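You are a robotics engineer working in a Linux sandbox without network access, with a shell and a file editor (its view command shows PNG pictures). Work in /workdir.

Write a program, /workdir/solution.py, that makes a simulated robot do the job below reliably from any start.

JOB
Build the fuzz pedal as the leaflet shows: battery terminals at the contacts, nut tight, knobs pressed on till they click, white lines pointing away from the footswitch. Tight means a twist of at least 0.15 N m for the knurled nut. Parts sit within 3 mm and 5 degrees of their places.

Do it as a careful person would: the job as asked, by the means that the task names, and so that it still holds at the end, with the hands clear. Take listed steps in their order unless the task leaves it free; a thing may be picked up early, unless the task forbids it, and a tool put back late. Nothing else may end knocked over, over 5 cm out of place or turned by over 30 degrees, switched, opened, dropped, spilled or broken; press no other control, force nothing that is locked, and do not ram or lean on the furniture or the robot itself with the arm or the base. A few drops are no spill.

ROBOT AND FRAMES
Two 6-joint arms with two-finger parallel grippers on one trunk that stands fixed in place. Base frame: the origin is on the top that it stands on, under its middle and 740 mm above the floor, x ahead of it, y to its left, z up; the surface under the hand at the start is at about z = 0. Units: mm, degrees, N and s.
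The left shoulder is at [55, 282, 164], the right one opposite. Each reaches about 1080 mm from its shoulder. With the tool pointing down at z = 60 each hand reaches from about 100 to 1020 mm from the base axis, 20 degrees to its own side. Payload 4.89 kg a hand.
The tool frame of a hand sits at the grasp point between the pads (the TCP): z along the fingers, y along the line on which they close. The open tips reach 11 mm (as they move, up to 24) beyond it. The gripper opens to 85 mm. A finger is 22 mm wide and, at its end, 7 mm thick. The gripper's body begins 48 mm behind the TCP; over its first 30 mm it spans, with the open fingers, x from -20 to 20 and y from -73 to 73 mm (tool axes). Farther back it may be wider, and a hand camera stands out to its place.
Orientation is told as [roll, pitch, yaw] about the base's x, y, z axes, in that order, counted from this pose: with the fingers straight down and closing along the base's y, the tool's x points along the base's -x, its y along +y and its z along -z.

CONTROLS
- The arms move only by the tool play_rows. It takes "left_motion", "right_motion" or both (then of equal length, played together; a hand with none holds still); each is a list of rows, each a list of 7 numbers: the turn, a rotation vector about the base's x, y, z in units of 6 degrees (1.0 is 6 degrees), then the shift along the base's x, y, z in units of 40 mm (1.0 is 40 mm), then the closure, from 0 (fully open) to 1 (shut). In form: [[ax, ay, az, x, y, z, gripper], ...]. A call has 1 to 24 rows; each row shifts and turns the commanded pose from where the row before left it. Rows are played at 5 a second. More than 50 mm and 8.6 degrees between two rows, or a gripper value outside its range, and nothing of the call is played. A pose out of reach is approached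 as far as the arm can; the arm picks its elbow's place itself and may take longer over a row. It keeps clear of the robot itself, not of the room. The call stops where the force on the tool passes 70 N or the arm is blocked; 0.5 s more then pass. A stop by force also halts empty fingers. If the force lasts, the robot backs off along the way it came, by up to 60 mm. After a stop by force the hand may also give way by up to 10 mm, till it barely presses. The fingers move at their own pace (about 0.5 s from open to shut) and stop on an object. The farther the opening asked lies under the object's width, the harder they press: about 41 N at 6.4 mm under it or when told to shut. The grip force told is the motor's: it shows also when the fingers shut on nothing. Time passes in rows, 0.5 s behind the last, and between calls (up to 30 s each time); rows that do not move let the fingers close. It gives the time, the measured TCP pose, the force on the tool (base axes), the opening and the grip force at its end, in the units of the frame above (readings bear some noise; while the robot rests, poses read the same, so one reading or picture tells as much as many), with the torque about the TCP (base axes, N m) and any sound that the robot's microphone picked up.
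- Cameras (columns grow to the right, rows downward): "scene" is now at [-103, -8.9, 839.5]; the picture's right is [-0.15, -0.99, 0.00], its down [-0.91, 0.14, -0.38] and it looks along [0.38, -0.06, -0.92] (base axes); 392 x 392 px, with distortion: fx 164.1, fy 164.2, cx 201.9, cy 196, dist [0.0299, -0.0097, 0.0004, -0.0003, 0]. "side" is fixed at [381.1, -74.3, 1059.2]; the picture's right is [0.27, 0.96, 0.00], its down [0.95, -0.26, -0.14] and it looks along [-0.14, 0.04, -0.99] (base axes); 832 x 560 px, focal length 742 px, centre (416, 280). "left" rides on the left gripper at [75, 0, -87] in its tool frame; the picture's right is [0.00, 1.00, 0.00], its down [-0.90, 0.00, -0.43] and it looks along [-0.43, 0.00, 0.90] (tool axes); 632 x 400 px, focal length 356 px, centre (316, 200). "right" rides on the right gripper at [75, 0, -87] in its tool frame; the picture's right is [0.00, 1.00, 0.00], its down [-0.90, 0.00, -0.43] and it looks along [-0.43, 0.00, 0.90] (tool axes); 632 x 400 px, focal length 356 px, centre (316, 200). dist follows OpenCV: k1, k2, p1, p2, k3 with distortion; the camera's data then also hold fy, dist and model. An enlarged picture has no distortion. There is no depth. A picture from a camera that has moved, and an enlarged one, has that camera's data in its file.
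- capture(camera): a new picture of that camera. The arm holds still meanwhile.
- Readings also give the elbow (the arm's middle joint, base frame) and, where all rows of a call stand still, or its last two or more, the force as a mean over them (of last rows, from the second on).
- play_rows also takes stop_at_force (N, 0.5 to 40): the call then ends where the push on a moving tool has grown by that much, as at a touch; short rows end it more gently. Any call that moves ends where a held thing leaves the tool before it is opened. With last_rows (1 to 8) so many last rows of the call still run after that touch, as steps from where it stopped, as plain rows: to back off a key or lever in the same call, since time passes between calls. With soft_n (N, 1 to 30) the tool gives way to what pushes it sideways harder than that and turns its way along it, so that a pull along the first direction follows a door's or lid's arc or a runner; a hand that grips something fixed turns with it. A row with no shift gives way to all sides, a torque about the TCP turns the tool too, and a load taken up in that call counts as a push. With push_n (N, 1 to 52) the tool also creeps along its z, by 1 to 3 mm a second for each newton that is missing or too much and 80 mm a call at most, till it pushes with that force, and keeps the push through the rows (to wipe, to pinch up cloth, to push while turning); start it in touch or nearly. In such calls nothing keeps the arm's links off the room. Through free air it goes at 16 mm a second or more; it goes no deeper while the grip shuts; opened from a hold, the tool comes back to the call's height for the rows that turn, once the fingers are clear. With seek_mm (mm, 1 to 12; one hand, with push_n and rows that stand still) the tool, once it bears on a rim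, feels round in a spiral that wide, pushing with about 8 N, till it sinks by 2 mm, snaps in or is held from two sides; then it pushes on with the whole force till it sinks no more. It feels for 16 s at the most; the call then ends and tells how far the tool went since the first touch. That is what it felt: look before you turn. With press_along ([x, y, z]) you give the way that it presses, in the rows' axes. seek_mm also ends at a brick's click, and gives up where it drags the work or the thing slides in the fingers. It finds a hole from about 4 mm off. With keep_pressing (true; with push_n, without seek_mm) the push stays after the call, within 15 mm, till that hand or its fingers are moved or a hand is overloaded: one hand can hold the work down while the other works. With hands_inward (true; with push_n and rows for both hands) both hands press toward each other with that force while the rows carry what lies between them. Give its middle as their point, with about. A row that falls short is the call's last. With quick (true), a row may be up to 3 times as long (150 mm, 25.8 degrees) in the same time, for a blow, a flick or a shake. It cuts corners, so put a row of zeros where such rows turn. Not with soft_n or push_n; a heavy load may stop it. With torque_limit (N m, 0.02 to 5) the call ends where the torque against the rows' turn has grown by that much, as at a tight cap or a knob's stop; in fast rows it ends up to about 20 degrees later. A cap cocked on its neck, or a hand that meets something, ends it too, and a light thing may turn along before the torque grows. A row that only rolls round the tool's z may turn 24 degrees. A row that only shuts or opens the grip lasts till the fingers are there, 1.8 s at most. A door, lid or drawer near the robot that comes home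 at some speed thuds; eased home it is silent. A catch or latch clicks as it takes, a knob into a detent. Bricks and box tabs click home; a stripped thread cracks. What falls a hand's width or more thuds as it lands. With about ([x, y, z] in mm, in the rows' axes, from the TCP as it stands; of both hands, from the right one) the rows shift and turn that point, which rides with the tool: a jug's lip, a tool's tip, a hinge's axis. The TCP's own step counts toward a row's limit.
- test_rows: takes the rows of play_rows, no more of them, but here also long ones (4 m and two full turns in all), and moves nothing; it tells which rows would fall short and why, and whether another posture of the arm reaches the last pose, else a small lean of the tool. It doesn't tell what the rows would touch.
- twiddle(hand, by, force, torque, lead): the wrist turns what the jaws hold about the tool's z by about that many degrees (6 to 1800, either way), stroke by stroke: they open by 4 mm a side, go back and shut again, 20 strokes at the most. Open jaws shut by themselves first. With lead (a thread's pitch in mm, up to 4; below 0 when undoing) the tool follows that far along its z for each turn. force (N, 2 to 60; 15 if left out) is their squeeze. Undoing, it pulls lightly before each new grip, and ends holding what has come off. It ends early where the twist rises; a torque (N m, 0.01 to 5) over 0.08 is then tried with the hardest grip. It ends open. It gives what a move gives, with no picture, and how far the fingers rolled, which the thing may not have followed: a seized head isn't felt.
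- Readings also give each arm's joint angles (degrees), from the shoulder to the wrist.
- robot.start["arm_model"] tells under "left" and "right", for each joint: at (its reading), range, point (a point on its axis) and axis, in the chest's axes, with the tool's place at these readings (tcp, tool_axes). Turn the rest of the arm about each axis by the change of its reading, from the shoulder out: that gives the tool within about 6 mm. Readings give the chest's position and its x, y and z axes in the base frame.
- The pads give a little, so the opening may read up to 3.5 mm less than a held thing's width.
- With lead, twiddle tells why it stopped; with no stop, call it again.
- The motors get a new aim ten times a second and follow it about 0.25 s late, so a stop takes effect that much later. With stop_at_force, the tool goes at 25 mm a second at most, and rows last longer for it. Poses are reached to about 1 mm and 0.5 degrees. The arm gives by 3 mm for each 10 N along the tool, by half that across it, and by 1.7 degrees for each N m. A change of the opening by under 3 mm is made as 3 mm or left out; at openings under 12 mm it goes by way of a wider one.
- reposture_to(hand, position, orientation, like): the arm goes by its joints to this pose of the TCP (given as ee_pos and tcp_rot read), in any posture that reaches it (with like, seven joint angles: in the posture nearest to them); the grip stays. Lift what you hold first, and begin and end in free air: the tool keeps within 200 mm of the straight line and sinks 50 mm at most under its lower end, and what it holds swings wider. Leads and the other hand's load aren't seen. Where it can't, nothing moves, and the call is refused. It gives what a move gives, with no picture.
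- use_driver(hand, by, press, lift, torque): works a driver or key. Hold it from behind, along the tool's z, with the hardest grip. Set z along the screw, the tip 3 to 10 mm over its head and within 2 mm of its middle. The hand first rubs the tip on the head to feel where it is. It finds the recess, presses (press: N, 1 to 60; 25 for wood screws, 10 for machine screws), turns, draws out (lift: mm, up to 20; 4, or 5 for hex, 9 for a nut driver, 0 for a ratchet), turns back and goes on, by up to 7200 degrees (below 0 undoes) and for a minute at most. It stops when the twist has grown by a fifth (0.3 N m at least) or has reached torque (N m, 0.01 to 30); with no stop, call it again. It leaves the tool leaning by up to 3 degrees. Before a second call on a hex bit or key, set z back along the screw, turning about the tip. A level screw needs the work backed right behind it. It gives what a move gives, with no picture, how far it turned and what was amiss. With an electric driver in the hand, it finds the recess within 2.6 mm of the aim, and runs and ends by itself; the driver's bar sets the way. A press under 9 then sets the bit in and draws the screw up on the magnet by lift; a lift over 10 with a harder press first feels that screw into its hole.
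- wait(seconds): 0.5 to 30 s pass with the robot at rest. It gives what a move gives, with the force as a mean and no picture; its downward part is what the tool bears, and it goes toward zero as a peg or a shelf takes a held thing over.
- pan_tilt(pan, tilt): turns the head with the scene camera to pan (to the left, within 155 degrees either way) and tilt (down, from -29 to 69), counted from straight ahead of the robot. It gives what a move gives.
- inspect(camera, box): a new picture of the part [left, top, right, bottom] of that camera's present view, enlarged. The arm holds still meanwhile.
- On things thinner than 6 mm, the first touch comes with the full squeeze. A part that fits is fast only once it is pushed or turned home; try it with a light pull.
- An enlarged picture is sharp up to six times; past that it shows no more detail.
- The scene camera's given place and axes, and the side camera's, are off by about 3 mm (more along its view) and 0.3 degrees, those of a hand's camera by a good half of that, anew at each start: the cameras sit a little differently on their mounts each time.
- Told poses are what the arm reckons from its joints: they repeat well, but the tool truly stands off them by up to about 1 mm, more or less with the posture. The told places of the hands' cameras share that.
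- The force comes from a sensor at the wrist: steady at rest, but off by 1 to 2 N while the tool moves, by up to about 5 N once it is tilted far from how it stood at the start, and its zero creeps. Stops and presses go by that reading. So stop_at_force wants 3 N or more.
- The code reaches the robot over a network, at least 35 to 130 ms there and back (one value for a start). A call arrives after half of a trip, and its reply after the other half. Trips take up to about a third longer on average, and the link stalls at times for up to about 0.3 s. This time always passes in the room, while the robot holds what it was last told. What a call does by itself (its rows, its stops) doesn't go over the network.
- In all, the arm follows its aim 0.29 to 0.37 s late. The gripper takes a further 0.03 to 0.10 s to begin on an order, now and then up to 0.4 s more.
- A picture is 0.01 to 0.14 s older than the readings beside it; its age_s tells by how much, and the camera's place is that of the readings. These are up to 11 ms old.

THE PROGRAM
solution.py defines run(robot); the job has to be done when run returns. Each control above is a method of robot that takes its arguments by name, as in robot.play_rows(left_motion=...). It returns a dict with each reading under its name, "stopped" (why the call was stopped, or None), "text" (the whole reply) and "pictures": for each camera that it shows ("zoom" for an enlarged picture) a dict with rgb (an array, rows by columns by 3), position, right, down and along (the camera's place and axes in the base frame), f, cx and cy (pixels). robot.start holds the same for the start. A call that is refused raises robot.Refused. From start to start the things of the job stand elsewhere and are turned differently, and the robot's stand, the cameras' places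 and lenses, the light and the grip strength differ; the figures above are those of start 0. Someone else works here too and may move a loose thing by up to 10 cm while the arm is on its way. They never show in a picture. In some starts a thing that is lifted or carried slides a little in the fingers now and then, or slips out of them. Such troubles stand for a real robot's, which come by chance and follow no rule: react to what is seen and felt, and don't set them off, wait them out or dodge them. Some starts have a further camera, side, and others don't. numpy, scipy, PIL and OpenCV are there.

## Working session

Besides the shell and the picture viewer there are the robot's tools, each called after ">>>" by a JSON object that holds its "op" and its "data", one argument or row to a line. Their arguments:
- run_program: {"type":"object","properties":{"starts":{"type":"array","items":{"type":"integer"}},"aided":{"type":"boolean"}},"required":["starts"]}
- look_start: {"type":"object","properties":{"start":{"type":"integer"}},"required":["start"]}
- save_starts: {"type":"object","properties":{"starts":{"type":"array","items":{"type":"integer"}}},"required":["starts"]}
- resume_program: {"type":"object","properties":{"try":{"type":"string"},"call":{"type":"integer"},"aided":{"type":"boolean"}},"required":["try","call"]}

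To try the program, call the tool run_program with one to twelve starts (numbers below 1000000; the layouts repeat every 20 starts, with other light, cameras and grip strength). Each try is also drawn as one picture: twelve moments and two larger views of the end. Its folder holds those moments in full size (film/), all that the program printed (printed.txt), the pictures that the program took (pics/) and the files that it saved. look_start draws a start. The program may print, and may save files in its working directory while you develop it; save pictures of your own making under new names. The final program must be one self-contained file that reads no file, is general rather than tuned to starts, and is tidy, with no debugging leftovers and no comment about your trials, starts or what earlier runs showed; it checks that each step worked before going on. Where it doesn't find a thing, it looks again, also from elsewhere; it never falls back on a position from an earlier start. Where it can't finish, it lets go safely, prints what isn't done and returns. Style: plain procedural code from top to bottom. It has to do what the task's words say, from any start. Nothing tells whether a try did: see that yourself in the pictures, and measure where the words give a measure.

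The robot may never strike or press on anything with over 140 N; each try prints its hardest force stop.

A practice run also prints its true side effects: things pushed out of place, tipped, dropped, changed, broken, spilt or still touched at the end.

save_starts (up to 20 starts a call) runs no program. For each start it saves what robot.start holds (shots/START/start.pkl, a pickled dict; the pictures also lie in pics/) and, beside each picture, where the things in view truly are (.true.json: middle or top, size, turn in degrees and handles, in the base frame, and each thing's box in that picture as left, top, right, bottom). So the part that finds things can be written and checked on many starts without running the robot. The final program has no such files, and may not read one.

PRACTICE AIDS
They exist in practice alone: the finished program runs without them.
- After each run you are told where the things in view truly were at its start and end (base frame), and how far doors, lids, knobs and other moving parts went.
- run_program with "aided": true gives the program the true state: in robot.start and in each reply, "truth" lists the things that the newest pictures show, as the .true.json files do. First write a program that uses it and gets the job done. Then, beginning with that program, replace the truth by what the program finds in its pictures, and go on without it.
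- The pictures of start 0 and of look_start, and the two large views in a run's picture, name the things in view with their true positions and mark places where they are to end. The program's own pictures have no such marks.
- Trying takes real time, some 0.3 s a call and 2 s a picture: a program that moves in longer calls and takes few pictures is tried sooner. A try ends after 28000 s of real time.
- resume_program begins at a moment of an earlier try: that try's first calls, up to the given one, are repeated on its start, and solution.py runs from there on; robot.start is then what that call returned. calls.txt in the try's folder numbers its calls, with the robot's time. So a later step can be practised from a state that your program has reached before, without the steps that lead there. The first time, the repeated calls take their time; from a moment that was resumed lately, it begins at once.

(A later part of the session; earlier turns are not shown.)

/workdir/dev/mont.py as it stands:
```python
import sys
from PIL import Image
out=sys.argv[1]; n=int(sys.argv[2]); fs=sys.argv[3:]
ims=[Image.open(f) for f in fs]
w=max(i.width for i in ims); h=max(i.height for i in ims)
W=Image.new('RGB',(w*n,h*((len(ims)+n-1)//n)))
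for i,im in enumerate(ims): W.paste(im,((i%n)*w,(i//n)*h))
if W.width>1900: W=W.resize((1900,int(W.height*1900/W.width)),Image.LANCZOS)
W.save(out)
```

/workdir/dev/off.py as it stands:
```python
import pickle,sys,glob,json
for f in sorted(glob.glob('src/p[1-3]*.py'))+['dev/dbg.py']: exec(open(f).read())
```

```bash
cd /workdir && cat dev/trace.py dev/sum.sh dev/sub.py dev/data.py dev/replay.py; ls dev runs | head -100; nproc
```

```text
# ---- dev tracing
import pickle, time, sys, traceback
np.set_printoptions(precision=2,suppress=True,linewidth=170)
NAMES={'pedal chassis':'chassis','block battery':'battery','circuit board':'board','pedal shell':'shell','knurled nut':'nut','pointer knob':'knob'}
TR=dict(f=open('trace.txt','w'),n=0,calls=0,depth=0,truth=None,fit=None)
def ps(p): return 'None' if p is None else "(%.1f %.1f %.1f|%.1f t%.1f)"%(*p[:3,3],yaw_of(p),tilt_of(p))
def log(*a):
    TR['f'].write('%d %s%s\n'%(TR['calls'],' '*TR['depth'],' '.join(map(str,a)))); TR['f'].flush()
def overlay(view,solids,pose,tag,extra=None):
    TR['n']+=1
    im=np.clip((np.clip(view['tone']**2-4,0,255)/255)**.7*255,0,255).astype(np.uint8)
    if pose is not None:
        for u,v in pixels(view,outline(view,solids,pose)[0]): cv2.circle(im,(int(round(u*16)),int(round(v*16))),12,(0,255,255),-1,cv2.LINE_AA,4)
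    cv2.putText(im,'%03d %s'%(TR['n'],tag),(4,16),0,.55,(255,255,0),1)
    cv2.imwrite('v%03d.jpg'%TR['n'],im[:,:,::-1])
    np.savez_compressed('v%03d.npz'%TR['n'],tone=np.clip(view['tone']*15.8,0,255).round().astype(np.uint8),meta=np.frombuffer(pickle.dumps((dict(view,tone=None),extra)),np.uint8))
    return 'v%03d'%TR['n']
_call=call
def call(control,**a):
    r=_call(control,**a); TR['calls']+=1
    if r.get('truth'):
        TR['truth']=r['truth']; d={q['name']:q for q in r['truth']}; n,c=d.get('knurled nut'),d.get('pedal shell')
        if n and c and 40<n['centre'][2]<50:
            rel=wrap(n['yaw']-d.get('pedal chassis',c)['yaw']); TR.setdefault('placed',rel); TR['nut']='nut past placed %.0f'%wrap(TR['placed']-rel)
    if control=='play_rows':
        h='left' if 'left_motion' in a else 'right'; opts={k:v for k,v in a.items() if 'motion' not in k}
        t=' | '.join(l for l in r['text'].split('\n') if l.startswith('heard'))
        if opts or r['stopped'] or t or r[h+'_contact_force'][2]>8 or len(a[h+'_motion'])==1 and not any(a[h+'_motion'][0][:6]):
            log('.',h[0],len(a[h+'_motion']),*['%s=%s'%(k[:4],v) for k,v in opts.items()],ps(measured(h)@DOWN),'F',r[h+'_contact_force'],'Tz',r[h+'_ft_torque'][2],'w',r[h+'_width'],r[h+'_gripper_force'],('STOP '+str(r['stopped'])[:60]) if r['stopped'] else '',t)
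    return r
_look=look
def look(hand,around=None):
    v=_look(hand,around); TR['view']=v
    if around is None: log('whole',overlay(v,None,None,'whole'))
    return v
_fit=fit
def fit(*a,**k):
    r=_fit(*a,**k); TR.setdefault('fits',[]).append(r); return r
_search=search
def search(*a,**k):
    r=_search(*a,**k); TR.setdefault('scores',[]).append(r[0][0]); return r
def vs_truth(name,pose):
    T=[q for q in TR['truth'] or [] if NAMES.get(q['name'])==name]
    if not T or pose is None: return ''
    mid=apply(pose,(0,1.25*(name=='battery'),{'chassis':29,'battery':8.75,'board':14.6,'shell':16.5,'nut':4.5,'knob':8.25}[name]))
    q=min(T,key=lambda q:norm(q['centre']-mid)); return 'err %s %.1f tt%s'%((mid-q['centre']).round(1),wrap(yaw_of(pose)-q['yaw']),q['tilt'])
_lie=lie_of
def lie_of(view,part,place,reach):
    r=_lie(view,part,place,reach); log('lie',part['name'],'%.2f'%r[0],ps(r[1]),overlay(view,part['solids'],r[1],'lie %s %.2f'%(part['name'],r[0]),('lie',part,place,reach,on_bench())),vs_truth(part['name'],r[1])); return r
_examine=examine
def examine(hand,part,poses,leeway,shifts=STILL):
    TR['fits']=[]; TR['scores']=[]; r=_examine(hand,part,poses,leeway,shifts); (p,sh),TR['score']=max(zip(TR['fits'],TR['scores'][1:]),key=lambda a:a[0][1]+a[1]); p=p if r is None else r
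    log('exam',part['name'],'share %.2f score %.2f'%(sh,TR['score']),ps(p),'n%d'%len(outline(TR['view'],part['solids'],p,neighbours(part,p))[0]),'held' if part is state['held'] else '','moved %.1f %.1f'%gap(p,poses[0]),'FAIL' if r is None else '',overlay(TR['view'],part['solids'],p,'%s %.2f %.2f'%(part['name'],sh,TR['score']),('exam',part,poses,leeway,shifts,on_bench())),vs_truth(part['name'],p)); return r
def brief(x):
    if isinstance(x,dict): return x.get('name','{}')
    if isinstance(x,np.ndarray): return ps(x if x[2,2]>0 else x@DOWN) if x.shape==(4,4) else str(x)
    if isinstance(x,list): return '[%d]'%len(x)
    return str(x)[:30]
def traced(name,quiet=False):
    f=globals()[name]
    def g(*a,**k):
        if not quiet: log('>',name,*map(brief,a),'t=%.0f'%state.get('reading',{}).get('clock',0)); TR['depth']+=1
        r=f(*a,**k)
        if not quiet: TR['depth']-=1
        if r is False or (not quiet and r is not None and r is not True): log('<',name,*(map(brief,a) if quiet else ()),'=',brief(r))
        return r
    globals()[name]=g
for n in 'twist_hard install survey pick_up put_on put_aside shift_part put_down sits tighten press_on'.split(): traced(n)
for n in 'travel park calibrate check_hold work_with in_reach over_nut run_down see_pedal'.split(): traced(n,True)
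_run=run
def run(robot):
    t0=time.time()
    try: _run(robot); log('END'); print(TR.get('nut'))
    except Exception: traceback.print_exc(file=TR['f']); TR['f'].flush(); raise
    print('calls',TR['calls'],'clock %.0f cpu %.0f real %.0f'%(state['reading']['clock'],time.process_time(),time.time()-t0))
#!/bin/bash
# summary of the troubles in traces
for d in "$@"; do echo "== $d"; grep -E "FAIL|False|shift_part|put_aside|> survey|Error|passed|twist_hard =" $d/trace.txt | cut -c1-140 | head -${N:-25}; done
def sub(f,a,b):
    f='/workdir/src/'+[x for x in __import__('os').listdir('/workdir/src') if x.startswith(f)][0] if len(f)==2 else f
    s=open(f).read(); assert s.count(a)==1,(f,s.count(a),a); open(f,'w').write(s.replace(a,b))
def cut(f,a,b,new):
    f='/workdir/src/'+[x for x in __import__('os').listdir('/workdir/src') if x.startswith(f)][0] if len(f)==2 else f
    s=open(f).read(); i=s.index(a); j=s.index(b,i+1) if b else len(s); open(f,'w').write(s[:i]+new+s[j:])
exec(open('dev/off.py').read())
import os,time
from PIL import Image
for f in sorted(glob.glob('src/p[4-9]*.py')): exec(open(f).read())
NOM=np.eye(4); NOM[:3,:3]=Rotation.from_matrix(np.c_[[0,1,0],[-0.902,0,-0.431],[-0.431,0,0.902]]).as_matrix(); NOM[:3,3]=75,0,-87
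NAMES={'pedal chassis':'chassis','block battery':'battery','circuit board':'board','pedal shell':'shell','knurled nut':'nut','pointer knob':'knob'}
def retone(v):
    v['rgb']=v['rgb'].astype(np.float32); v['size']=np.array([632,400]); v['own']=[(finger_solids(85.2),v['tool'])]; v['tone']=cv2.GaussianBlur(np.sqrt(v['rgb']+4),(0,0),1.0); return v
def views_of(L):
    if L>=10: return [retone(pickle.load(open(f'runs/014_start{L+20}/sv{i}.pkl','rb'))) for i in range(4)]
    out=[]
    for f in sorted(glob.glob(f'runs/007_start{L+20}/pics/*_left.png'))[1:]:
        p=json.load(open(f[:-4]+'.json')); cam=np.eye(4); cam[:3,:3]=Rotation.from_matrix(np.c_[p['right'],p['down'],p['along']]).as_matrix(); cam[:3,3]=p['position']
        out.append(retone(dict(tool=cam@inv(NOM),camera=cam,width=85.2,f=p['f'],rgb=np.array(Image.open(f).convert('RGB')),centre=np.array([p['cx'],p['cy']])-.5)))
    return out
def truth_of(L):
    out=[]
    for f in glob.glob(f'shots/{L}/pics/*.true.json'):
        for q in json.load(open(f))['things']:
            if isinstance(q,dict) and 'centre' in q and not any(o['name']==q['name'] and norm(np.subtract(o['centre'],q['centre']))<2 for o in out): out.append(q)
    return out
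exec(open('dev/data.py').read())
import re
def rv(run,n):
    z=np.load('runs/%s/v%03d.npz'%(run,n)); view,extra=pickle.loads(z['meta'].tobytes()); view['tone']=z['tone'].astype(np.float32)/15.8; view['rgb']=np.clip(view['tone']**2-4,0,255)
    return view,extra
def exams(run,name=''):
    for l in open('runs/%s/trace.txt'%run):
        m=re.search(r'(exam|lie) (\w+) .*?\((\S+) (\S+) (\S+)\|(\S+) t(\S+)\).* v(\d+)( err \[(.*)\] (\S+) tt(\S+))?',l)
        if m and name in m[2]:
            p=np.array([float(m[i]) for i in (3,4,5,6,7)])
            t=None if not m[9] else np.r_[p[:3]-np.array(m[10].split(),float),p[3]-float(m[11]),float(m[12])]
            yield int(m[8]),m[1],p,t
dev:
base.py
chk.py
cons.py
data.py
dbg.py
e1.py
e2.py
e3.py
e4.py
e5.py
fing.py
fing2.py
fing3.py
geo.py
lens.py
m1.py
mont.py
n1.py
off.py
ortho.py
probe.py
replay.py
s1.py
sub.py
sum.sh
t0.py
t1.py
t2.py
t3.py
t4.py
t5.py
t6.py
t6lib.py
trace.py
tri.py
vis.py
x1.py
x2.py
xlib.py

runs:
002_start0
003_start0
004_start0
005_start0
006_start8
006_start9
007_start20
007_start21
007_start22
007_start23
007_start24
007_start25
007_start26
007_start27
007_start28
007_start29
008_start0
009_start0
010_start0
011_start0
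012_start0
013_start0
014_start30
014_start31
014_start32
014_start33
014_start34
014_start35
014_start36
014_start37
014_start38
014_start39
015_start0
015_start37
016_start0
017_start0
018_start0
019_start0
020_start0
021_start0
022_start0
023_start0
024_start40
024_start41
024_start42
025_start41
026_start41
027_start41
028_start43
028_start44
028_start45
028_start46
028_start47
028_start48
2
```

```bash
cd /workdir && grep -n "install nut" runs/028_start46/trace.txt; awk '/install nut/{f=1} f' runs/028_start46/trace.txt | cut -c1-190 | head -90
```

```text
77:141 > install nut (0.0 -38.0 38.6|0.0 t0.0) t=138
141 > install nut (0.0 -38.0 38.6|0.0 t0.0) t=138
141  > pick_up left nut (0.0 0.0 25.6|60.0 t0.0) 23.5 43.5 t=138
145   exam nut share 0.86 score 0.93 (381.0 181.4 -0.0|-0.0 t0.0) n140  moved 1.1 0.0  v049 err [ 0.  -0.6 -0.5] -10.0 tt0
147   . l 4 stop=6 (380.5 181.0 55.0|60.0 t0.2) F [0.3, -0.1, 1.1] Tz 0.02 w 43.6 0.1  
148   . l 10 stop=6 (380.7 180.9 25.4|60.0 t0.4) F [-0.1, 0.0, 1.2] Tz 0.01 w 43.6 0.1  
149   exam nut share 0.89 score 0.93 (380.4 180.5 -0.0|-0.0 t0.0) n140  moved 1.1 0.0  v050 err [-0.6 -1.5 -0.5] -10.0 tt0
151   exam nut share 0.86 score 0.89 (380.5 180.5 -0.0|-0.0 t0.0) n125  moved 0.1 0.0  v051 err [-0.5 -1.5 -0.5] -10.0 tt0
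152  > put_on left (0.0 -38.0 38.6|0.0 t0.0) t=152
155   exam chassis share 0.54 score 0.77 (363.0 -55.8 -0.0|-114.8 t0.0) n375  moved 0.8 0.2  v052 err [-0.  -0.8 -0. ] 0.2 tt0
156   exam nut share 0.78 score 0.41 (376.1 -75.4 109.8|-115.0 t0.1) n126 held moved 0.2 0.0  v053 err [-0.9  1.6  0.3] -10.0 tt0
159   exam nut share 0.77 score 0.70 (327.8 -39.4 68.2|-114.9 t0.2) n126 held moved 0.0 0.0  v054 err [-1.2  1.6 -0.3] -9.9 tt0
160   exam chassis share 0.87 score 0.87 (362.6 -55.2 -0.0|-114.8 t0.0) n97  moved 0.7 0.1  v055 err [-0.4 -0.2 -0. ] 0.2 tt0
162   . l 19 stop=4 (328.3 -39.9 74.6|-54.9 t0.1) F [0.3, -0.9, 1.5] Tz 0.01 w 23.6 39.7 STOP stopped in row 11 (left hand): the force on the tool changed 
166   exam chassis share 0.53 score 0.78 (362.6 -55.6 -0.0|-114.7 t0.0) n373  moved 0.4 0.2  v056 err [-0.4 -0.6 -0. ] 0.3 tt0
167   exam nut share 0.81 score 0.44 (377.4 -75.3 109.4|-114.9 t0.2) n125 held moved 0.1 0.0  v057 err [-1.6  0.7 -0.1] -9.9 tt0
170   exam nut share 0.75 score 0.66 (328.8 -39.9 68.6|-114.4 t0.1) n126 held moved 0.1 0.0  v058 err [-1.2  1.1  0.1] -10.4 tt0
171   exam chassis share 0.83 score 0.87 (363.1 -55.3 -0.0|-114.8 t0.0) n101  moved 0.6 0.1  v059 err [ 0.1 -0.3 -0. ] 0.2 tt0
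173   . l 19 stop=4 (328.7 -39.7 74.7|-54.4 t0.4) F [0.1, 0.2, 1.5] Tz 0.01 w 23.6 39.6 STOP stopped in row 11 (left hand): the force on the tool changed 
177   exam nut share 0.72 score 0.67 (329.2 -39.3 69.0|-114.9 t0.0) n126 held moved 0.0 0.0  v060 err [-0.8  1.7  0.5] -10.9 tt0
178   exam chassis share 0.87 score 0.88 (362.9 -55.2 -0.0|-114.8 t0.0) n102  moved 0.2 0.1  v061 err [-0.1 -0.2 -0. ] 0.2 tt0
180   . l 19 stop=4 (328.4 -39.9 81.2|-54.9 t0.4) F [-0.6, 0.1, 0.7] Tz 0.01 w 23.6 40.1 STOP stopped in row 7 (left hand): the force on the tool changed  
184   exam nut share 0.72 score 0.70 (328.9 -39.3 68.7|-114.9 t0.1) n126 held moved 0.0 0.0  v062 err [-1.1  0.7  0.2] -10.9 tt1
185   exam chassis share 0.85 score 0.88 (362.7 -55.2 -0.0|-114.8 t0.0) n101  moved 0.2 0.0  v063 err [-0.3  0.8 -0. ] 0.2 tt0
187   . l 19 stop=4 (329.0 -39.3 74.5|-54.4 t0.3) F [-0.5, -0.6, 1.1] Tz 0.01 w 23.6 39.8 STOP stopped in row 13 (left hand): the force on the tool changed 
191   exam nut share 0.74 score 0.74 (328.5 -39.4 68.5|-115.0 t0.1) n126 held moved 0.0 0.0  v064 err [-1.5  0.6 -0. ] -11.0 tt1
192   exam chassis share 0.86 score 0.88 (362.8 -55.6 -0.0|-114.7 t0.0) n97  moved 0.4 0.1  v065 err [-0.2  0.4 -0. ] 0.3 tt0
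194   . l 19 stop=4 (329.9 -41.1 83.5|-55.0 t0.2) F [0.0, -0.1, 1.4] Tz 0.01 w 23.6 39.8 STOP stopped in row 6 (left hand): the force on the tool changed  
198   exam nut share 0.67 score 0.76 (328.1 -40.4 69.2|-114.5 t0.2) n126 held moved 0.0 0.0  v066 err [-0.9  0.6 -0.3] -10.5 tt1
199   exam chassis share 0.87 score 0.87 (362.6 -55.8 -0.0|-114.8 t0.0) n102  moved 0.3 0.1  v067 err [-0.4  0.2 -0. ] 0.2 tt0
201   . l 19 stop=4 (327.4 -40.0 74.2|-54.5 t0.2) F [1.1, 0.1, 1.7] Tz 0.01 w 23.6 39.9 STOP stopped in row 12 (left hand): the force on the tool changed 
202  < put_on = False
202  > put_aside left t=194
202   > put_down left (210.0 90.0 0.0|-114.5 t0.0) t=194
205    . l 12 stop=4 (210.7 89.4 25.7|-54.5 t0.4) F [-0.2, -0.5, 1.8] Tz 0.01 w 23.6 40.1 STOP stopped in row 11 (left hand): the force on the tool changed 
207  > pick_up left nut (0.0 0.0 25.6|60.0 t0.0) 23.5 43.5 t=201
211   exam nut share 0.80 score 0.93 (210.9 89.3 -0.0|-114.5 t0.0) n140  moved 0.8 0.0  v068 err [-1.1  0.3 -0.5] -11.5 tt0
213   . l 3 stop=6 (210.9 89.2 55.7|-54.5 t0.4) F [0.2, -0.8, 1.0] Tz 0.01 w 43.2 0.0  
214   . l 11 stop=6 (210.9 88.8 26.0|-54.5 t0.1) F [-0.2, -0.1, 1.0] Tz 0.02 w 43.2 0.0  
215   exam nut share 0.91 score 0.93 (210.4 90.0 -0.0|-114.5 t0.0) n140  moved 0.9 0.0  v069 err [-1.6  1.  -0.5] -11.5 tt0
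217   exam nut share 0.87 score 0.88 (210.3 89.9 -0.0|-114.5 t0.0) n125  moved 0.1 0.0  v070 err [-0.7  1.9 -0.5] -11.5 tt0
218  > put_on left (0.0 -38.0 38.6|0.0 t0.0) t=212
221   exam chassis share 0.55 score 0.80 (362.5 -55.8 -0.0|-114.8 t0.0) n373  moved 0.1 0.0  v071 err [-0.5  0.2 -0. ] 0.2 tt0
222   exam nut share 0.82 score 0.36 (375.9 -75.1 109.9|-115.0 t0.0) n115 held moved 0.2 0.0  v072 err [-1.1  1.9  0.4] -12.0 tt0
225   exam nut share 0.74 score 0.72 (327.4 -39.9 68.8|-115.0 t0.0) n116 held moved 0.0 0.0  v073 err [-1.6  1.1  0.3] -12.0 tt0
226   exam chassis share 0.85 score 0.86 (362.7 -55.4 -0.0|-114.8 t0.0) n97  moved 0.4 0.0  v074 err [-0.3  0.6 -0. ] 0.2 tt0
228   . l 19 stop=4 (329.1 -40.3 75.1|-55.0 t0.1) F [0.5, -0.7, 1.8] Tz 0.03 w 23.2 39.6 STOP stopped in row 12 (left hand): the force on the tool changed 
232   exam chassis share 0.52 score 0.78 (363.5 -55.8 -0.1|-114.8 t0.0) n378  moved 0.9 0.0  v075 err [ 0.5  0.2 -0.1] 0.2 tt0
233   exam nut share 0.80 score 0.36 (376.2 -75.1 109.8|-115.0 t0.0) n115 held moved 0.2 0.0  v076 err [-0.8  1.9  0.3] -12.0 tt0
236   exam nut share 0.77 score 0.66 (328.7 -40.9 68.7|-114.5 t0.1) n115 held moved 0.0 0.0  v077 err [-1.3  1.1  0.2] -12.5 tt0
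237   exam chassis share 0.73 score 0.89 (362.9 -55.3 -0.1|-114.7 t0.0) n103  moved 0.7 0.1  v078 err [-0.1  0.7 -0.1] 0.3 tt0
239   . l 19 stop=4 (328.9 -40.9 81.8|-54.5 t0.1) F [0.5, 0.3, 0.7] Tz 0.01 w 23.2 39.6 STOP stopped in row 7 (left hand): the force on the tool changed  
243   exam nut share 0.77 score 0.70 (328.4 -39.7 68.6|-115.0 t0.0) n115 held moved 0.0 0.0  v079 err [-0.6  1.3  0.1] -12.0 tt0
244   exam chassis share 0.86 score 0.86 (362.9 -55.4 -0.1|-114.7 t0.0) n98  moved 0.0 0.0  v080 err [-0.1  0.6 -0.1] 0.3 tt0
246   . l 19 stop=4 (328.9 -41.2 75.1|-55.0 t0.1) F [-0.2, -0.4, 1.5] Tz 0.02 w 23.2 39.6 STOP stopped in row 11 (left hand): the force on the tool changed 
250   exam nut share 0.78 score 0.69 (328.1 -39.8 68.7|-114.5 t0.0) n115 held moved 0.0 0.0  v081 err [-0.9  1.2  0.2] -12.5 tt0
251   exam chassis share 0.87 score 0.86 (362.7 -55.4 -0.1|-114.6 t0.0) n99  moved 0.2 0.1  v082 err [-0.3  0.6 -0.1] 0.4 tt0
253   . l 19 stop=4 (329.4 -40.6 75.1|-54.5 t0.1) F [0.1, -0.4, 1.5] Tz 0.01 w 23.2 39.8 STOP stopped in row 12 (left hand): the force on the tool changed 
257   exam nut share 0.75 score 0.67 (328.7 -39.4 68.6|-114.5 t0.0) n115 held moved 0.0 0.0  v083 err [-1.3  1.6  0.1] -12.5 tt0
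258   exam chassis share 0.85 score 0.88 (363.2 -55.4 -0.1|-114.4 t0.0) n97  moved 0.5 0.2  v084 err [ 0.2  0.6 -0.1] 0.6 tt0
260   . l 19 stop=4 (329.9 -42.0 84.2|-54.5 t0.1) F [0.3, -0.5, 1.4] Tz 0.01 w 23.2 40.0 STOP stopped in row 6 (left hand): the force on the tool changed  
264   exam nut share 0.74 score 0.64 (329.3 -39.4 68.4|-114.5 t0.0) n115 held moved 0.0 0.0  v085 err [-0.7  1.6 -0.1] -12.5 tt0
265   exam chassis share 0.84 score 0.88 (363.0 -55.8 -0.1|-114.4 t0.0) n100  moved 0.5 0.1  v086 err [ 0.   0.2 -0.1] 0.6 tt0
267   . l 19 stop=4 (328.6 -40.3 74.6|-54.5 t0.1) F [-0.4, 0.4, 1.6] Tz 0.01 w 23.2 39.9 STOP stopped in row 12 (left hand): the force on the tool changed 
268  < put_on = False
268  > put_aside left t=253
268   > put_down left (210.0 90.0 0.0|-114.5 t0.0) t=253
271    . l 12 stop=4 (210.4 88.8 24.5|-54.5 t0.1) F [-0.4, -1.6, 1.5] Tz 0.02 w 23.2 39.7 STOP stopped in row 12 (left hand): the force on the tool changed 
273  > pick_up left nut (0.0 0.0 25.6|60.0 t0.0) 23.5 43.5 t=260
277   exam nut share 0.79 score 0.93 (209.9 89.4 0.0|-114.5 t0.0) n140  moved 0.5 0.0  v087 err [-1.1  0.4 -0.5] -13.5 tt0
279   . l 3 stop=6 (210.4 89.1 55.6|-54.4 t0.1) F [0.0, -0.4, 1.0] Tz 0.01 w 43.2 0.0  
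280   . l 11 stop=6 (210.6 88.9 26.1|-54.5 t0.1) F [-0.4, -0.5, 1.1] Tz 0.01 w 43.2 0.1  
281   exam nut share 0.88 score 0.93 (209.5 90.0 -0.0|-114.5 t0.0) n140  moved 0.7 0.0  v088 err [-1.5  1.  -0.5] -13.5 tt0
283   exam nut share 0.87 score 0.92 (209.7 90.1 -0.0|-114.5 t0.0) n114  moved 0.2 0.0  v089 err [-1.3  1.1 -0.5] -14.5 tt0
284  > put_on left (0.0 -38.0 38.6|0.0 t0.0) t=272
287   exam chassis share 0.53 score 0.79 (363.5 -56.7 -0.1|-114.6 t0.0) n371  moved 1.0 0.3  v090 err [ 0.5 -0.7 -0.1] 0.4 tt0
288   exam nut share 0.79 score 0.40 (377.2 -75.2 109.3|-114.5 t0.0) n115 held moved 0.1 0.0  v091 err [-0.8  0.8 -0.2] -14.5 tt0
291   exam nut share 0.77 score 0.68 (328.9 -40.4 68.4|-114.4 t0.0) n114 held moved 0.0 0.0  v092 err [-1.1  1.6 -0.1] -14.4 tt0
292   exam chassis share 0.91 score 0.86 (363.1 -55.5 -0.1|-114.5 t0.0) n99  moved 1.2 0.2  v093 err [ 0.1  0.5 -0.1] 0.5 tt0
294   . l 19 stop=4 (329.3 -41.2 75.4|-54.5 t0.1) F [0.7, -0.5, 1.1] Tz 0.02 w 23.2 39.2 STOP stopped in row 11 (left hand): the force on the tool changed 
298   exam chassis share 0.55 score 0.73 (363.5 -56.4 -0.1|-114.6 t0.0) n369  moved 1.0 0.1  v094 err [ 0.5 -0.4 -0.1] 0.4 tt0
299   exam nut share 0.80 score 0.40 (377.7 -74.6 109.2|-114.4 t0.0) n114 held moved 0.1 0.0  v095 err [-1.3  1.4 -0.3] -14.4 tt0
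302   exam nut share 0.77 score 0.65 (328.9 -40.4 68.4|-114.5 t0.0) n114 held moved 0.0 0.0  v096 err [-1.1  0.6 -0.1] -14.5 tt0
303   exam chassis share 0.67 score 0.89 (363.0 -56.1 -0.1|-114.5 t0.0) n98  moved 0.6 0.1  v097 err [ 0.  -0.1 -0.1] 0.5 tt0
305   . l 19 stop=4 (329.4 -41.3 82.2|-54.5 t0.1) F [0.1, 0.3, 0.5] Tz 0.01 w 23.2 39.7 STOP stopped in row 7 (left hand): the force on the tool changed  
309   exam nut share 0.75 score 0.67 (328.5 -40.2 68.5|-114.5 t0.0) n114 held moved 0.0 0.0  v098 err [-1.5  1.8  0. ] -14.5 tt0
310   exam chassis share 0.87 score 0.88 (363.0 -55.7 -0.1|-114.4 t0.0) n97  moved 0.4 0.1  v099 err [ 0.   0.3 -0.1] 0.6 tt0
312   . l 19 stop=4 (329.2 -41.5 81.9|-54.5 t0.1) F [-0.4, 0.1, 0.8] Tz -0.01 w 23.2 39.7 STOP stopped in row 7 (left hand): the force on the tool changed  
316   exam nut share 0.75 score 0.68 (328.1 -40.0 68.8|-114.4 t0.0) n114 held moved 0.0 0.0  v100 err [-0.9  1.   0.3] -14.4 tt0
317   exam chassis share 0.88 score 0.87 (362.8 -55.5 -0.1|-114.2 t0.0) n97  moved 0.3 0.2  v101 err [-0.2  0.5 -0.1] 0.8 tt0
319   . l 19 stop=4 (329.1 -40.3 74.5|-54.0 t0.1) F [-0.3, -0.1, 1.9] Tz 0.01 w 23.2 40.0 STOP stopped in row 13 (left hand): the force on the tool changed 
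```

```bash
cd /workdir && for s in 43 44 45 47; do echo == $s; awk '/install nut/{f=1} /> tighten/{f=0} f' runs/028_start$s/trace.txt | cut -c1-190 | head -30; done
```

```text
== 43
148 > install nut (0.0 -38.0 38.6|0.0 t0.0) t=156
156  > pick_up right nut (0.0 0.0 25.6|60.0 t0.0) 23.5 43.5 t=167
160   exam nut share 0.90 score 0.93 (220.3 300.4 -0.0|0.0 t0.0) n140  moved 0.8 0.0  v048 err [ 0.3  0.4 -0.5] -92.0 tt0
162   . r 4 stop=6 (220.6 300.1 55.6|60.1 t0.3) F [-0.1, -0.2, -0.1] Tz 0.0 w 44.1 0.0  
163   . r 11 stop=6 (221.0 300.4 25.9|60.1 t0.3) F [0.2, 0.2, -0.4] Tz -0.01 w 44.1 0.0  
164   exam nut share 0.80 score 0.93 (220.3 300.2 -0.0|0.0 t0.0) n140  moved 0.1 0.0  v049 err [ 0.3  0.2 -0.5] -92.0 tt0
166   exam nut share 0.88 score 0.88 (220.8 300.0 -0.0|0.0 t0.0) n135  moved 0.6 0.0  v050 err [-0.2  0.  -0.5] -92.0 tt0
167  > put_on right (0.0 -38.0 38.6|0.0 t0.0) t=182
170   exam chassis share 0.80 score 0.83 (415.7 -67.8 -0.0|-79.3 t0.0) n377  moved 0.4 0.4  v051 err [ 0.7  0.2 -0. ] -0.3 tt0
171   exam nut share 0.96 score 0.32 (439.3 -75.2 109.4|-78.9 t0.2) n136 held moved 0.0 0.0  v052 err [ 0.3 -0.2  0.9] -92.9 tt0
174   exam nut share 0.93 score 0.65 (378.1 -74.2 69.1|-79.3 t0.3) n135 held moved 0.1 0.0  v053 err [ 0.1 -0.2  0.6] -92.3 tt0
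175   exam chassis share 0.85 score 0.88 (415.7 -67.8 -0.0|-79.1 t0.0) n98  moved 0.1 0.3  v054 err [ 0.7  0.2 -0. ] -0.1 tt0
177   . r 19 stop=4 (378.7 -74.6 74.7|-19.2 t0.1) F [-0.4, -0.8, 0.1] Tz -0.01 w 23.9 41.7 STOP stopped in row 12 (right hand): the force on the tool change 
181   exam chassis share 0.79 score 0.81 (415.6 -67.8 -0.0|-79.4 t0.0) n377  moved 0.1 0.3  v055 err [ 0.6  0.2 -0. ] -0.4 tt0
182   exam nut share 0.96 score 0.34 (439.5 -76.6 109.7|-78.9 t0.3) n136 held moved 0.0 0.0  v056 err [0.5 0.4 0.2] -92.9 tt0
185   exam nut share 0.93 score 0.67 (378.4 -75.2 68.9|-78.9 t0.4) n136 held moved 0.1 0.0  v057 err [ 0.3 -0.2  0.4] -92.9 tt0
186   exam chassis share 0.84 score 0.86 (416.0 -68.3 -0.0|-79.1 t0.0) n99  moved 0.6 0.3  v058 err [ 1.  -0.3 -0. ] -0.1 tt0
188   . r 19 stop=4 (379.2 -75.5 74.1|-19.3 t0.7) F [-0.2, -0.4, -1.0] Tz -0.02 w 23.9 42.1 STOP stopped in row 12 (right hand): the force on the tool change 
192   exam nut share 0.93 score 0.67 (378.5 -75.5 68.4|-79.2 t0.2) n135 held moved 0.1 0.0  v059 err [ 0.5 -0.6 -0.1] -92.2 tt0
193   exam chassis share 0.74 score 0.88 (416.3 -68.4 -0.0|-78.7 t0.0) n96  moved 0.3 0.5  v060 err [ 0.2  0.6 -0. ] -0.7 tt0
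195   . r 19 stop=4 (379.4 -77.0 70.9|-18.6 t0.3) F [-0.2, -0.3, 0.2] Tz -0.03 w 23.9 42.5 STOP stopped in row 14 (right hand): the force on the tool change 
198  > sits right nut (0.0 -38.0 43.9|0.0 t0.0) 180 t=210
201   exam chassis share 0.87 score 0.87 (416.3 -68.9 -0.0|-78.4 t0.0) n485  moved 0.5 0.3  v061 err [ 0.3  0.1 -0. ] -0.4 tt0
202   exam nut share 0.88 score 0.93 (379.0 -76.6 45.4|-78.4 t0.0) n140  moved 1.6 0.0  v062 err [0.  0.4 0.9] -92.4 tt0
== 44
171 > install nut (0.0 -38.0 38.6|0.0 t0.0) t=162
171  > pick_up left nut (0.0 0.0 25.6|80.0 t0.0) 23.5 43.5 t=162
176   exam nut share 0.96 score 0.93 (365.2 251.5 -0.0|0.0 t0.0) n140  moved 1.3 0.0  v067 err [-0.8  0.5 -0.5] 110.0 tt0
178   . l 4 stop=6 (365.5 252.1 55.0|80.0 t0.1) F [-0.6, 0.5, -0.3] Tz 0.01 w 43.6 0.1  
179   . l 10 stop=6 (365.6 251.7 25.5|80.0 t0.1) F [-0.3, 1.0, 0.6] Tz 0.02 w 43.6 0.1  
180   exam nut share 0.91 score 0.93 (364.9 250.9 -0.0|0.0 t0.0) n140  moved 0.7 0.0  v068 err [-1.1 -0.1 -0.5] 110.0 tt0
182   exam nut share 0.90 score 0.88 (365.0 250.9 -0.0|0.0 t0.0) n125  moved 0.1 0.0  v069 err [-1.  -0.1 -0.5] 111.0 tt0
183  > put_on left (0.0 -38.0 38.6|0.0 t0.0) t=179
187   exam chassis share 0.63 score 0.57 (185.8 -139.6 -0.0|135.4 t0.0) n363  moved 0.7 0.0  v070 err [-1.2 -0.6 -0. ] 0.4 tt0
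188   exam nut share 0.86 score 0.29 (166.5 -154.3 109.2|135.4 t0.3) n125 held moved 0.3 0.0  v071 err [-0.5 -0.3  0.7] 110.4 tt0
191   exam nut share 0.82 score 0.28 (212.8 -112.8 68.0|135.5 t0.4) n125 held moved 0.2 0.0  v072 err [-0.2  0.2  0.5] 110.5 tt0
192   exam chassis share 0.66 score 0.58 (185.9 -139.9 -0.0|135.4 t0.0) n232  moved 0.3 0.1  v073 err [-1.1 -0.9 -0. ] 0.4 tt0
194   . l 19 stop=4 (211.6 -112.6 73.6|-144.5 t0.2) F [-0.3, 0.0, 0.2] Tz 0.02 w 23.7 26.0 STOP stopped in row 12 (left hand): the force on the tool changed 
198   exam chassis share 0.60 score 0.56 (185.6 -139.9 -0.0|135.3 t0.0) n362  moved 0.4 0.2  v074 err [-1.4 -0.9 -0. ] 0.3 tt0
199   exam nut share 0.74 score 0.49 (166.3 -155.0 109.8|135.5 t0.2) n125 held moved 0.2 0.0  v075 err [ 0.3 -0.   0.3] 111.5 tt3
202   exam nut share 0.75 score 0.51 (212.7 -112.5 69.1|135.0 t0.3) n125 held moved 0.2 0.0  v076 err [-0.3 -0.5 -0.4] 112.0 tt3
203   exam chassis share 0.65 score 0.57 (185.8 -139.5 -0.0|135.3 t0.0) n233  moved 0.4 0.0  v077 err [-1.2 -0.5 -0. ] 0.3 tt0
205   . l 19 stop=4 (211.6 -112.7 73.1|-145.0 t0.4) F [0.5, 0.8, 0.3] Tz 0.02 w 23.1 25.7 STOP stopped in row 13 (left hand): the force on the tool changed 
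209   exam nut share 0.78 score 0.50 (212.3 -112.6 68.6|135.6 t0.3) n123 held moved 0.1 0.0  v078 err [-0.7 -0.7 -0.9] 112.6 tt3
210   exam chassis share 0.63 score 0.55 (185.2 -139.8 -0.1|135.5 t0.0) n232  moved 0.7 0.2  v079 err [-0.8 -0.8 -0.1] 0.5 tt0
212   . l 19 stop=4 (210.8 -112.3 69.8|-144.5 t0.3) F [0.1, -0.1, 0.3] Tz 0.01 w 23.1 26.5 STOP stopped in row 15 (left hand): the force on the tool changed 
215  > sits left nut (0.0 -38.0 43.9|0.0 t0.0) 180 t=211
218   exam chassis share 0.81 score 0.74 (184.8 -139.1 -0.1|135.9 t0.0) n486  moved 0.8 0.4  v080 err [-0.2 -0.1 -0.1] -0.1 tt0
219   exam nut share 0.99 score 0.93 (211.2 -111.9 43.7|135.9 t0.0) n140  moved 0.2 0.0  v081 err [-0.8  0.1 -0.8] 112.9 tt0
== 45
168 > install nut (0.0 -38.0 38.6|0.0 t0.0) t=168
168  > pick_up right nut (0.0 0.0 25.6|60.0 t0.0) 23.5 43.5 t=168
172   exam nut share 0.91 score 0.93 (327.8 152.3 0.0|0.0 t0.0) n140  moved 0.6 0.0  v060 err [-0.2  0.3 -0.5] -150.0 tt0
174   . r 4 stop=6 (327.9 152.4 55.2|59.7 t0.2) F [0.2, -0.6, 0.1] Tz -0.01 w 43.2 0.1  
175   . r 10 stop=6 (328.1 152.9 25.1|60.2 t0.1) F [0.2, -0.4, 0.1] Tz 0.01 w 43.2 0.0  
176   exam nut share 0.74 score 0.93 (328.0 152.5 0.0|0.0 t0.0) n140  moved 0.3 0.0  v061 err [-0.   0.5 -0.5] -150.0 tt0
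178   exam nut share 0.85 score 0.90 (327.8 152.5 0.0|0.0 t0.0) n140  moved 0.1 0.0  v062 err [-0.2  0.5 -0.5] -150.0 tt0
179  > put_on right (0.0 -38.0 38.6|0.0 t0.0) t=182
182   exam chassis share 0.64 score 0.33 (180.7 1.5 0.0|83.9 t0.0) n372  moved 0.2 0.1  v063 err [-0.3  0.5  0. ] -0.1 tt0
183   exam nut share 0.99 score 0.93 (161.2 16.3 109.4|83.9 t0.1) n140 held moved 0.1 0.0  v064 err [ 0.2  0.3 -0.1] -150.1 tt0
186   exam nut share 0.96 score 0.93 (218.6 -3.0 68.6|84.1 t0.1) n140 held moved 0.1 0.0  v065 err [-0.4  0.   0.1] -149.9 tt0
187   exam chassis share 0.86 score 0.58 (180.7 1.7 0.0|83.6 t0.0) n99  moved 0.2 0.2  v066 err [-0.3  0.7  0. ] -0.4 tt0
189   . r 19 stop=4 (218.8 -2.3 69.6|143.8 t0.1) F [0.3, -0.6, 0.4] Tz 0.0 w 24.0 34.3 STOP stopped in row 15 (right hand): the force on the tool change 
192  > sits right nut (0.0 -38.0 43.9|0.0 t0.0) 180 t=195
195   exam chassis share 0.61 score 0.62 (181.2 1.9 0.0|83.6 t0.0) n481  moved 0.5 0.0  v067 err [-0.8  0.9  0. ] -0.4 tt0
196   exam nut share 0.98 score 0.93 (219.2 -2.3 43.7|83.6 t0.1) n140  moved 0.4 0.0  v068 err [-0.8  0.7 -0.8] -150.4 tt0
== 47
146 > install nut (0.0 -38.0 38.6|0.0 t0.0) t=152
146  > pick_up left nut (0.0 0.0 25.6|-60.0 t0.0) 23.5 43.5 t=152
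150   exam nut share 0.71 score 0.93 (339.8 -22.2 0.0|-0.0 t0.0) n140  moved 1.3 0.0  v053 err [-0.2  0.8 -0.5] -92.0 tt0
152   . l 4 stop=6 (340.0 -22.0 56.0|-59.8 t0.1) F [0.1, 0.6, -0.3] Tz 0.0 w 43.3 0.1  
153   . l 11 stop=6 (339.9 -21.7 26.3|-60.3 t0.1) F [-0.3, 0.7, -0.1] Tz 0.01 w 43.3 0.1  
154   exam nut share 0.94 score 0.93 (339.5 -21.7 0.0|-0.0 t0.0) n140  moved 0.6 0.0  v054 err [-0.5  1.3 -0.5] -92.0 tt0
156   exam nut share 0.90 score 0.85 (339.8 -21.6 -0.0|-0.0 t0.0) n136  moved 0.3 0.0  v055 err [-0.2  0.4 -0.5] -92.0 tt0
157  > put_on left (0.0 -38.0 38.6|0.0 t0.0) t=166
160   exam chassis share 0.57 score 0.84 (393.2 -126.7 -0.0|-78.6 t0.0) n381  moved 0.0 0.0  v056 err [ 0.2 -0.7 -0. ] -0.6 tt0
161   exam nut share 0.85 score 0.04 (373.4 -143.2 108.4|-78.8 t0.3) n136 held moved 0.1 0.0 FAIL v057 err [ 1.4  0.7 -0.1] -92.8 tt0
161   < check_hold left = False
161  < put_on = False
161  > put_aside left t=169
161   > put_down left (210.0 -90.0 0.0|-78.8 t0.0) t=169
164    . l 12 stop=4 (209.9 -89.9 26.2|-139.0 t0.1) F [-0.5, 0.1, 0.5] Tz 0.01 w 23.9 31.0 STOP stopped in row 12 (left hand): the force on the tool changed 
166  > pick_up left nut (0.0 0.0 25.6|60.0 t0.0) 23.5 43.5 t=177
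170   exam nut share 0.85 score 0.93 (208.5 -90.7 0.0|-78.7 t0.0) n140  moved 1.8 0.0  v058 err [-0.5 -0.7 -0.5] -92.7 tt0
172   . l 3 stop=6 (208.6 -90.9 55.2|-18.9 t0.2) F [0.4, 0.1, 0.0] Tz 0.0 w 44.1 0.0  
173   . l 10 stop=6 (208.6 -91.3 25.3|-18.6 t0.1) F [0.4, 0.4, -0.2] Tz 0.0 w 44.1 0.0  
174   exam nut share 0.87 score 0.93 (208.1 -90.6 -0.0|-78.7 t0.0) n140  moved 0.5 0.0  v059 err [-0.9 -0.6 -0.5] -92.7 tt0
176   exam nut share 0.91 score 0.86 (207.9 -91.1 -0.0|-78.7 t0.0) n136  moved 0.5 0.0  v060 err [-1.1 -0.1 -0.5] -92.7 tt0
177  > put_on left (0.0 -38.0 38.6|0.0 t0.0) t=191
180   exam chassis share 0.54 score 0.82 (393.9 -126.3 -0.0|-78.7 t0.0) n378  moved 0.9 0.1  v061 err [ 0.9 -0.3 -0. ] -0.7 tt0
181   exam nut share 0.89 score 0.72 (415.2 -134.3 109.8|-78.7 t0.0) n135 held moved 0.0 0.0  v062 err [-1.8  0.7  0.3] -92.7 tt0
184   exam nut share 0.84 score 0.83 (356.5 -133.5 68.7|-78.7 t0.0) n136 held moved 0.0 0.0  v063 err [-1.5  0.5  0.2] -92.7 tt0
185   exam chassis share 0.78 score 0.87 (393.0 -126.3 -0.0|-78.5 t0.0) n103  moved 0.9 0.2  v064 err [-0.  -0.3 -0. ] -0.5 tt0
187   . l 19 stop=4 (356.2 -134.7 73.7|-18.6 t0.1) F [-0.8, 1.0, 0.3] Tz 0.0 w 23.9 30.8 STOP stopped in row 12 (left hand): the force on the tool changed 
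191   exam chassis share 0.56 score 0.84 (393.6 -126.5 -0.0|-78.7 t0.0) n380  moved 0.6 0.2  v065 err [ 0.6 -0.5 -0. ] -0.7 tt0
192   exam nut share 0.90 score 0.73 (415.7 -133.8 110.6|-78.2 t0.1) n135 held moved 0.0 0.0  v066 err [-1.3  0.2  0.1] -92.2 tt0
195   exam nut share 0.86 score 0.83 (356.5 -133.6 68.8|-78.4 t0.0) n136 held moved 0.0 0.0  v067 err [-0.5  0.4  0.3] -92.4 tt0
```

```bash
cd /workdir && python3 dev/mont.py /tmp/m.png 2 runs/028_start46/v051.jpg runs/028_start46/v054.jpg runs/028_start46/v055.jpg runs/028_start45/v065.jpg; cat dev/xlib.py dev/x2.py
```

```text
def setup(robot,hand='left'):
    state.update(robot=robot,reading=robot.start,hand=hand,held=None,clicks=0,parts=[],clutter=np.zeros((0,3)),leaflets=cKDTree([(2000,0,0)]),lens=dict.fromkeys(SIDE,LENS),width=dict.fromkeys(SIDE,OPEN))
    state['aim']={h:measured(h) for h in SIDE}; state['width'][hand]=reading(hand,'width')
def rel():
    T=call('capture',camera='left')['truth']; d={q['name']:q for q in T}
    n=d['knurled nut']; c=d.get('pedal chassis') or d['pedal shell']
    return 'nut %s chassis %.0f rel %.0f'%(n['centre'],c['yaw'],wrap(n['yaw']-c['yaw'])),np.array(n['centre'],float)
def show(tag):
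    r=state['reading']; print(tag,*np.round(r['left_ee_pos'],1),'F',*r['left_contact_force'],'Tz',r['left_ft_torque'][2],'w',r['left_width'],r['left_gripper_force'],(r['stopped'] or '')[:50])
def raw(poses,**o):
    call('play_rows',left_motion=rows_for('left',poses),**o); state['aim']['left']=poses[-1] if not state['reading']['stopped'] else measured('left')
def run(robot):
    setup(robot); 
    base=measured('left'); out=np.r_[base[:2,3]-(60,420),0]; out/=norm(out)
    set_width('left',13)
    for depth,step,n in ((22,2,1),(22,2,1),(22,1,1),(22,1,1),(22,6,1),(22,6,1),(22,0.5,1),(22,0.5,1)):
        s,c=rel(); print(s)
        base[:2,3]=c[:2]
        move('left',base)
        down=[frame(-out*.3*depth*k/8-(3+depth*k/8)*UP)@base for k in range(0,9)]
        raw(down+down[-1:]*2)
        a=state['aim']['left']
        raw([a@frame(yaw=min(k,3)*2+step*k) for k in range(1,25)]); show('d%d s%.1f'%(depth,step))
        raw([base@frame(yaw=yaw_of(inv(base)@measured('left')))]*2); state['aim']['left']=measured('left')
    print(rel()[0])
```

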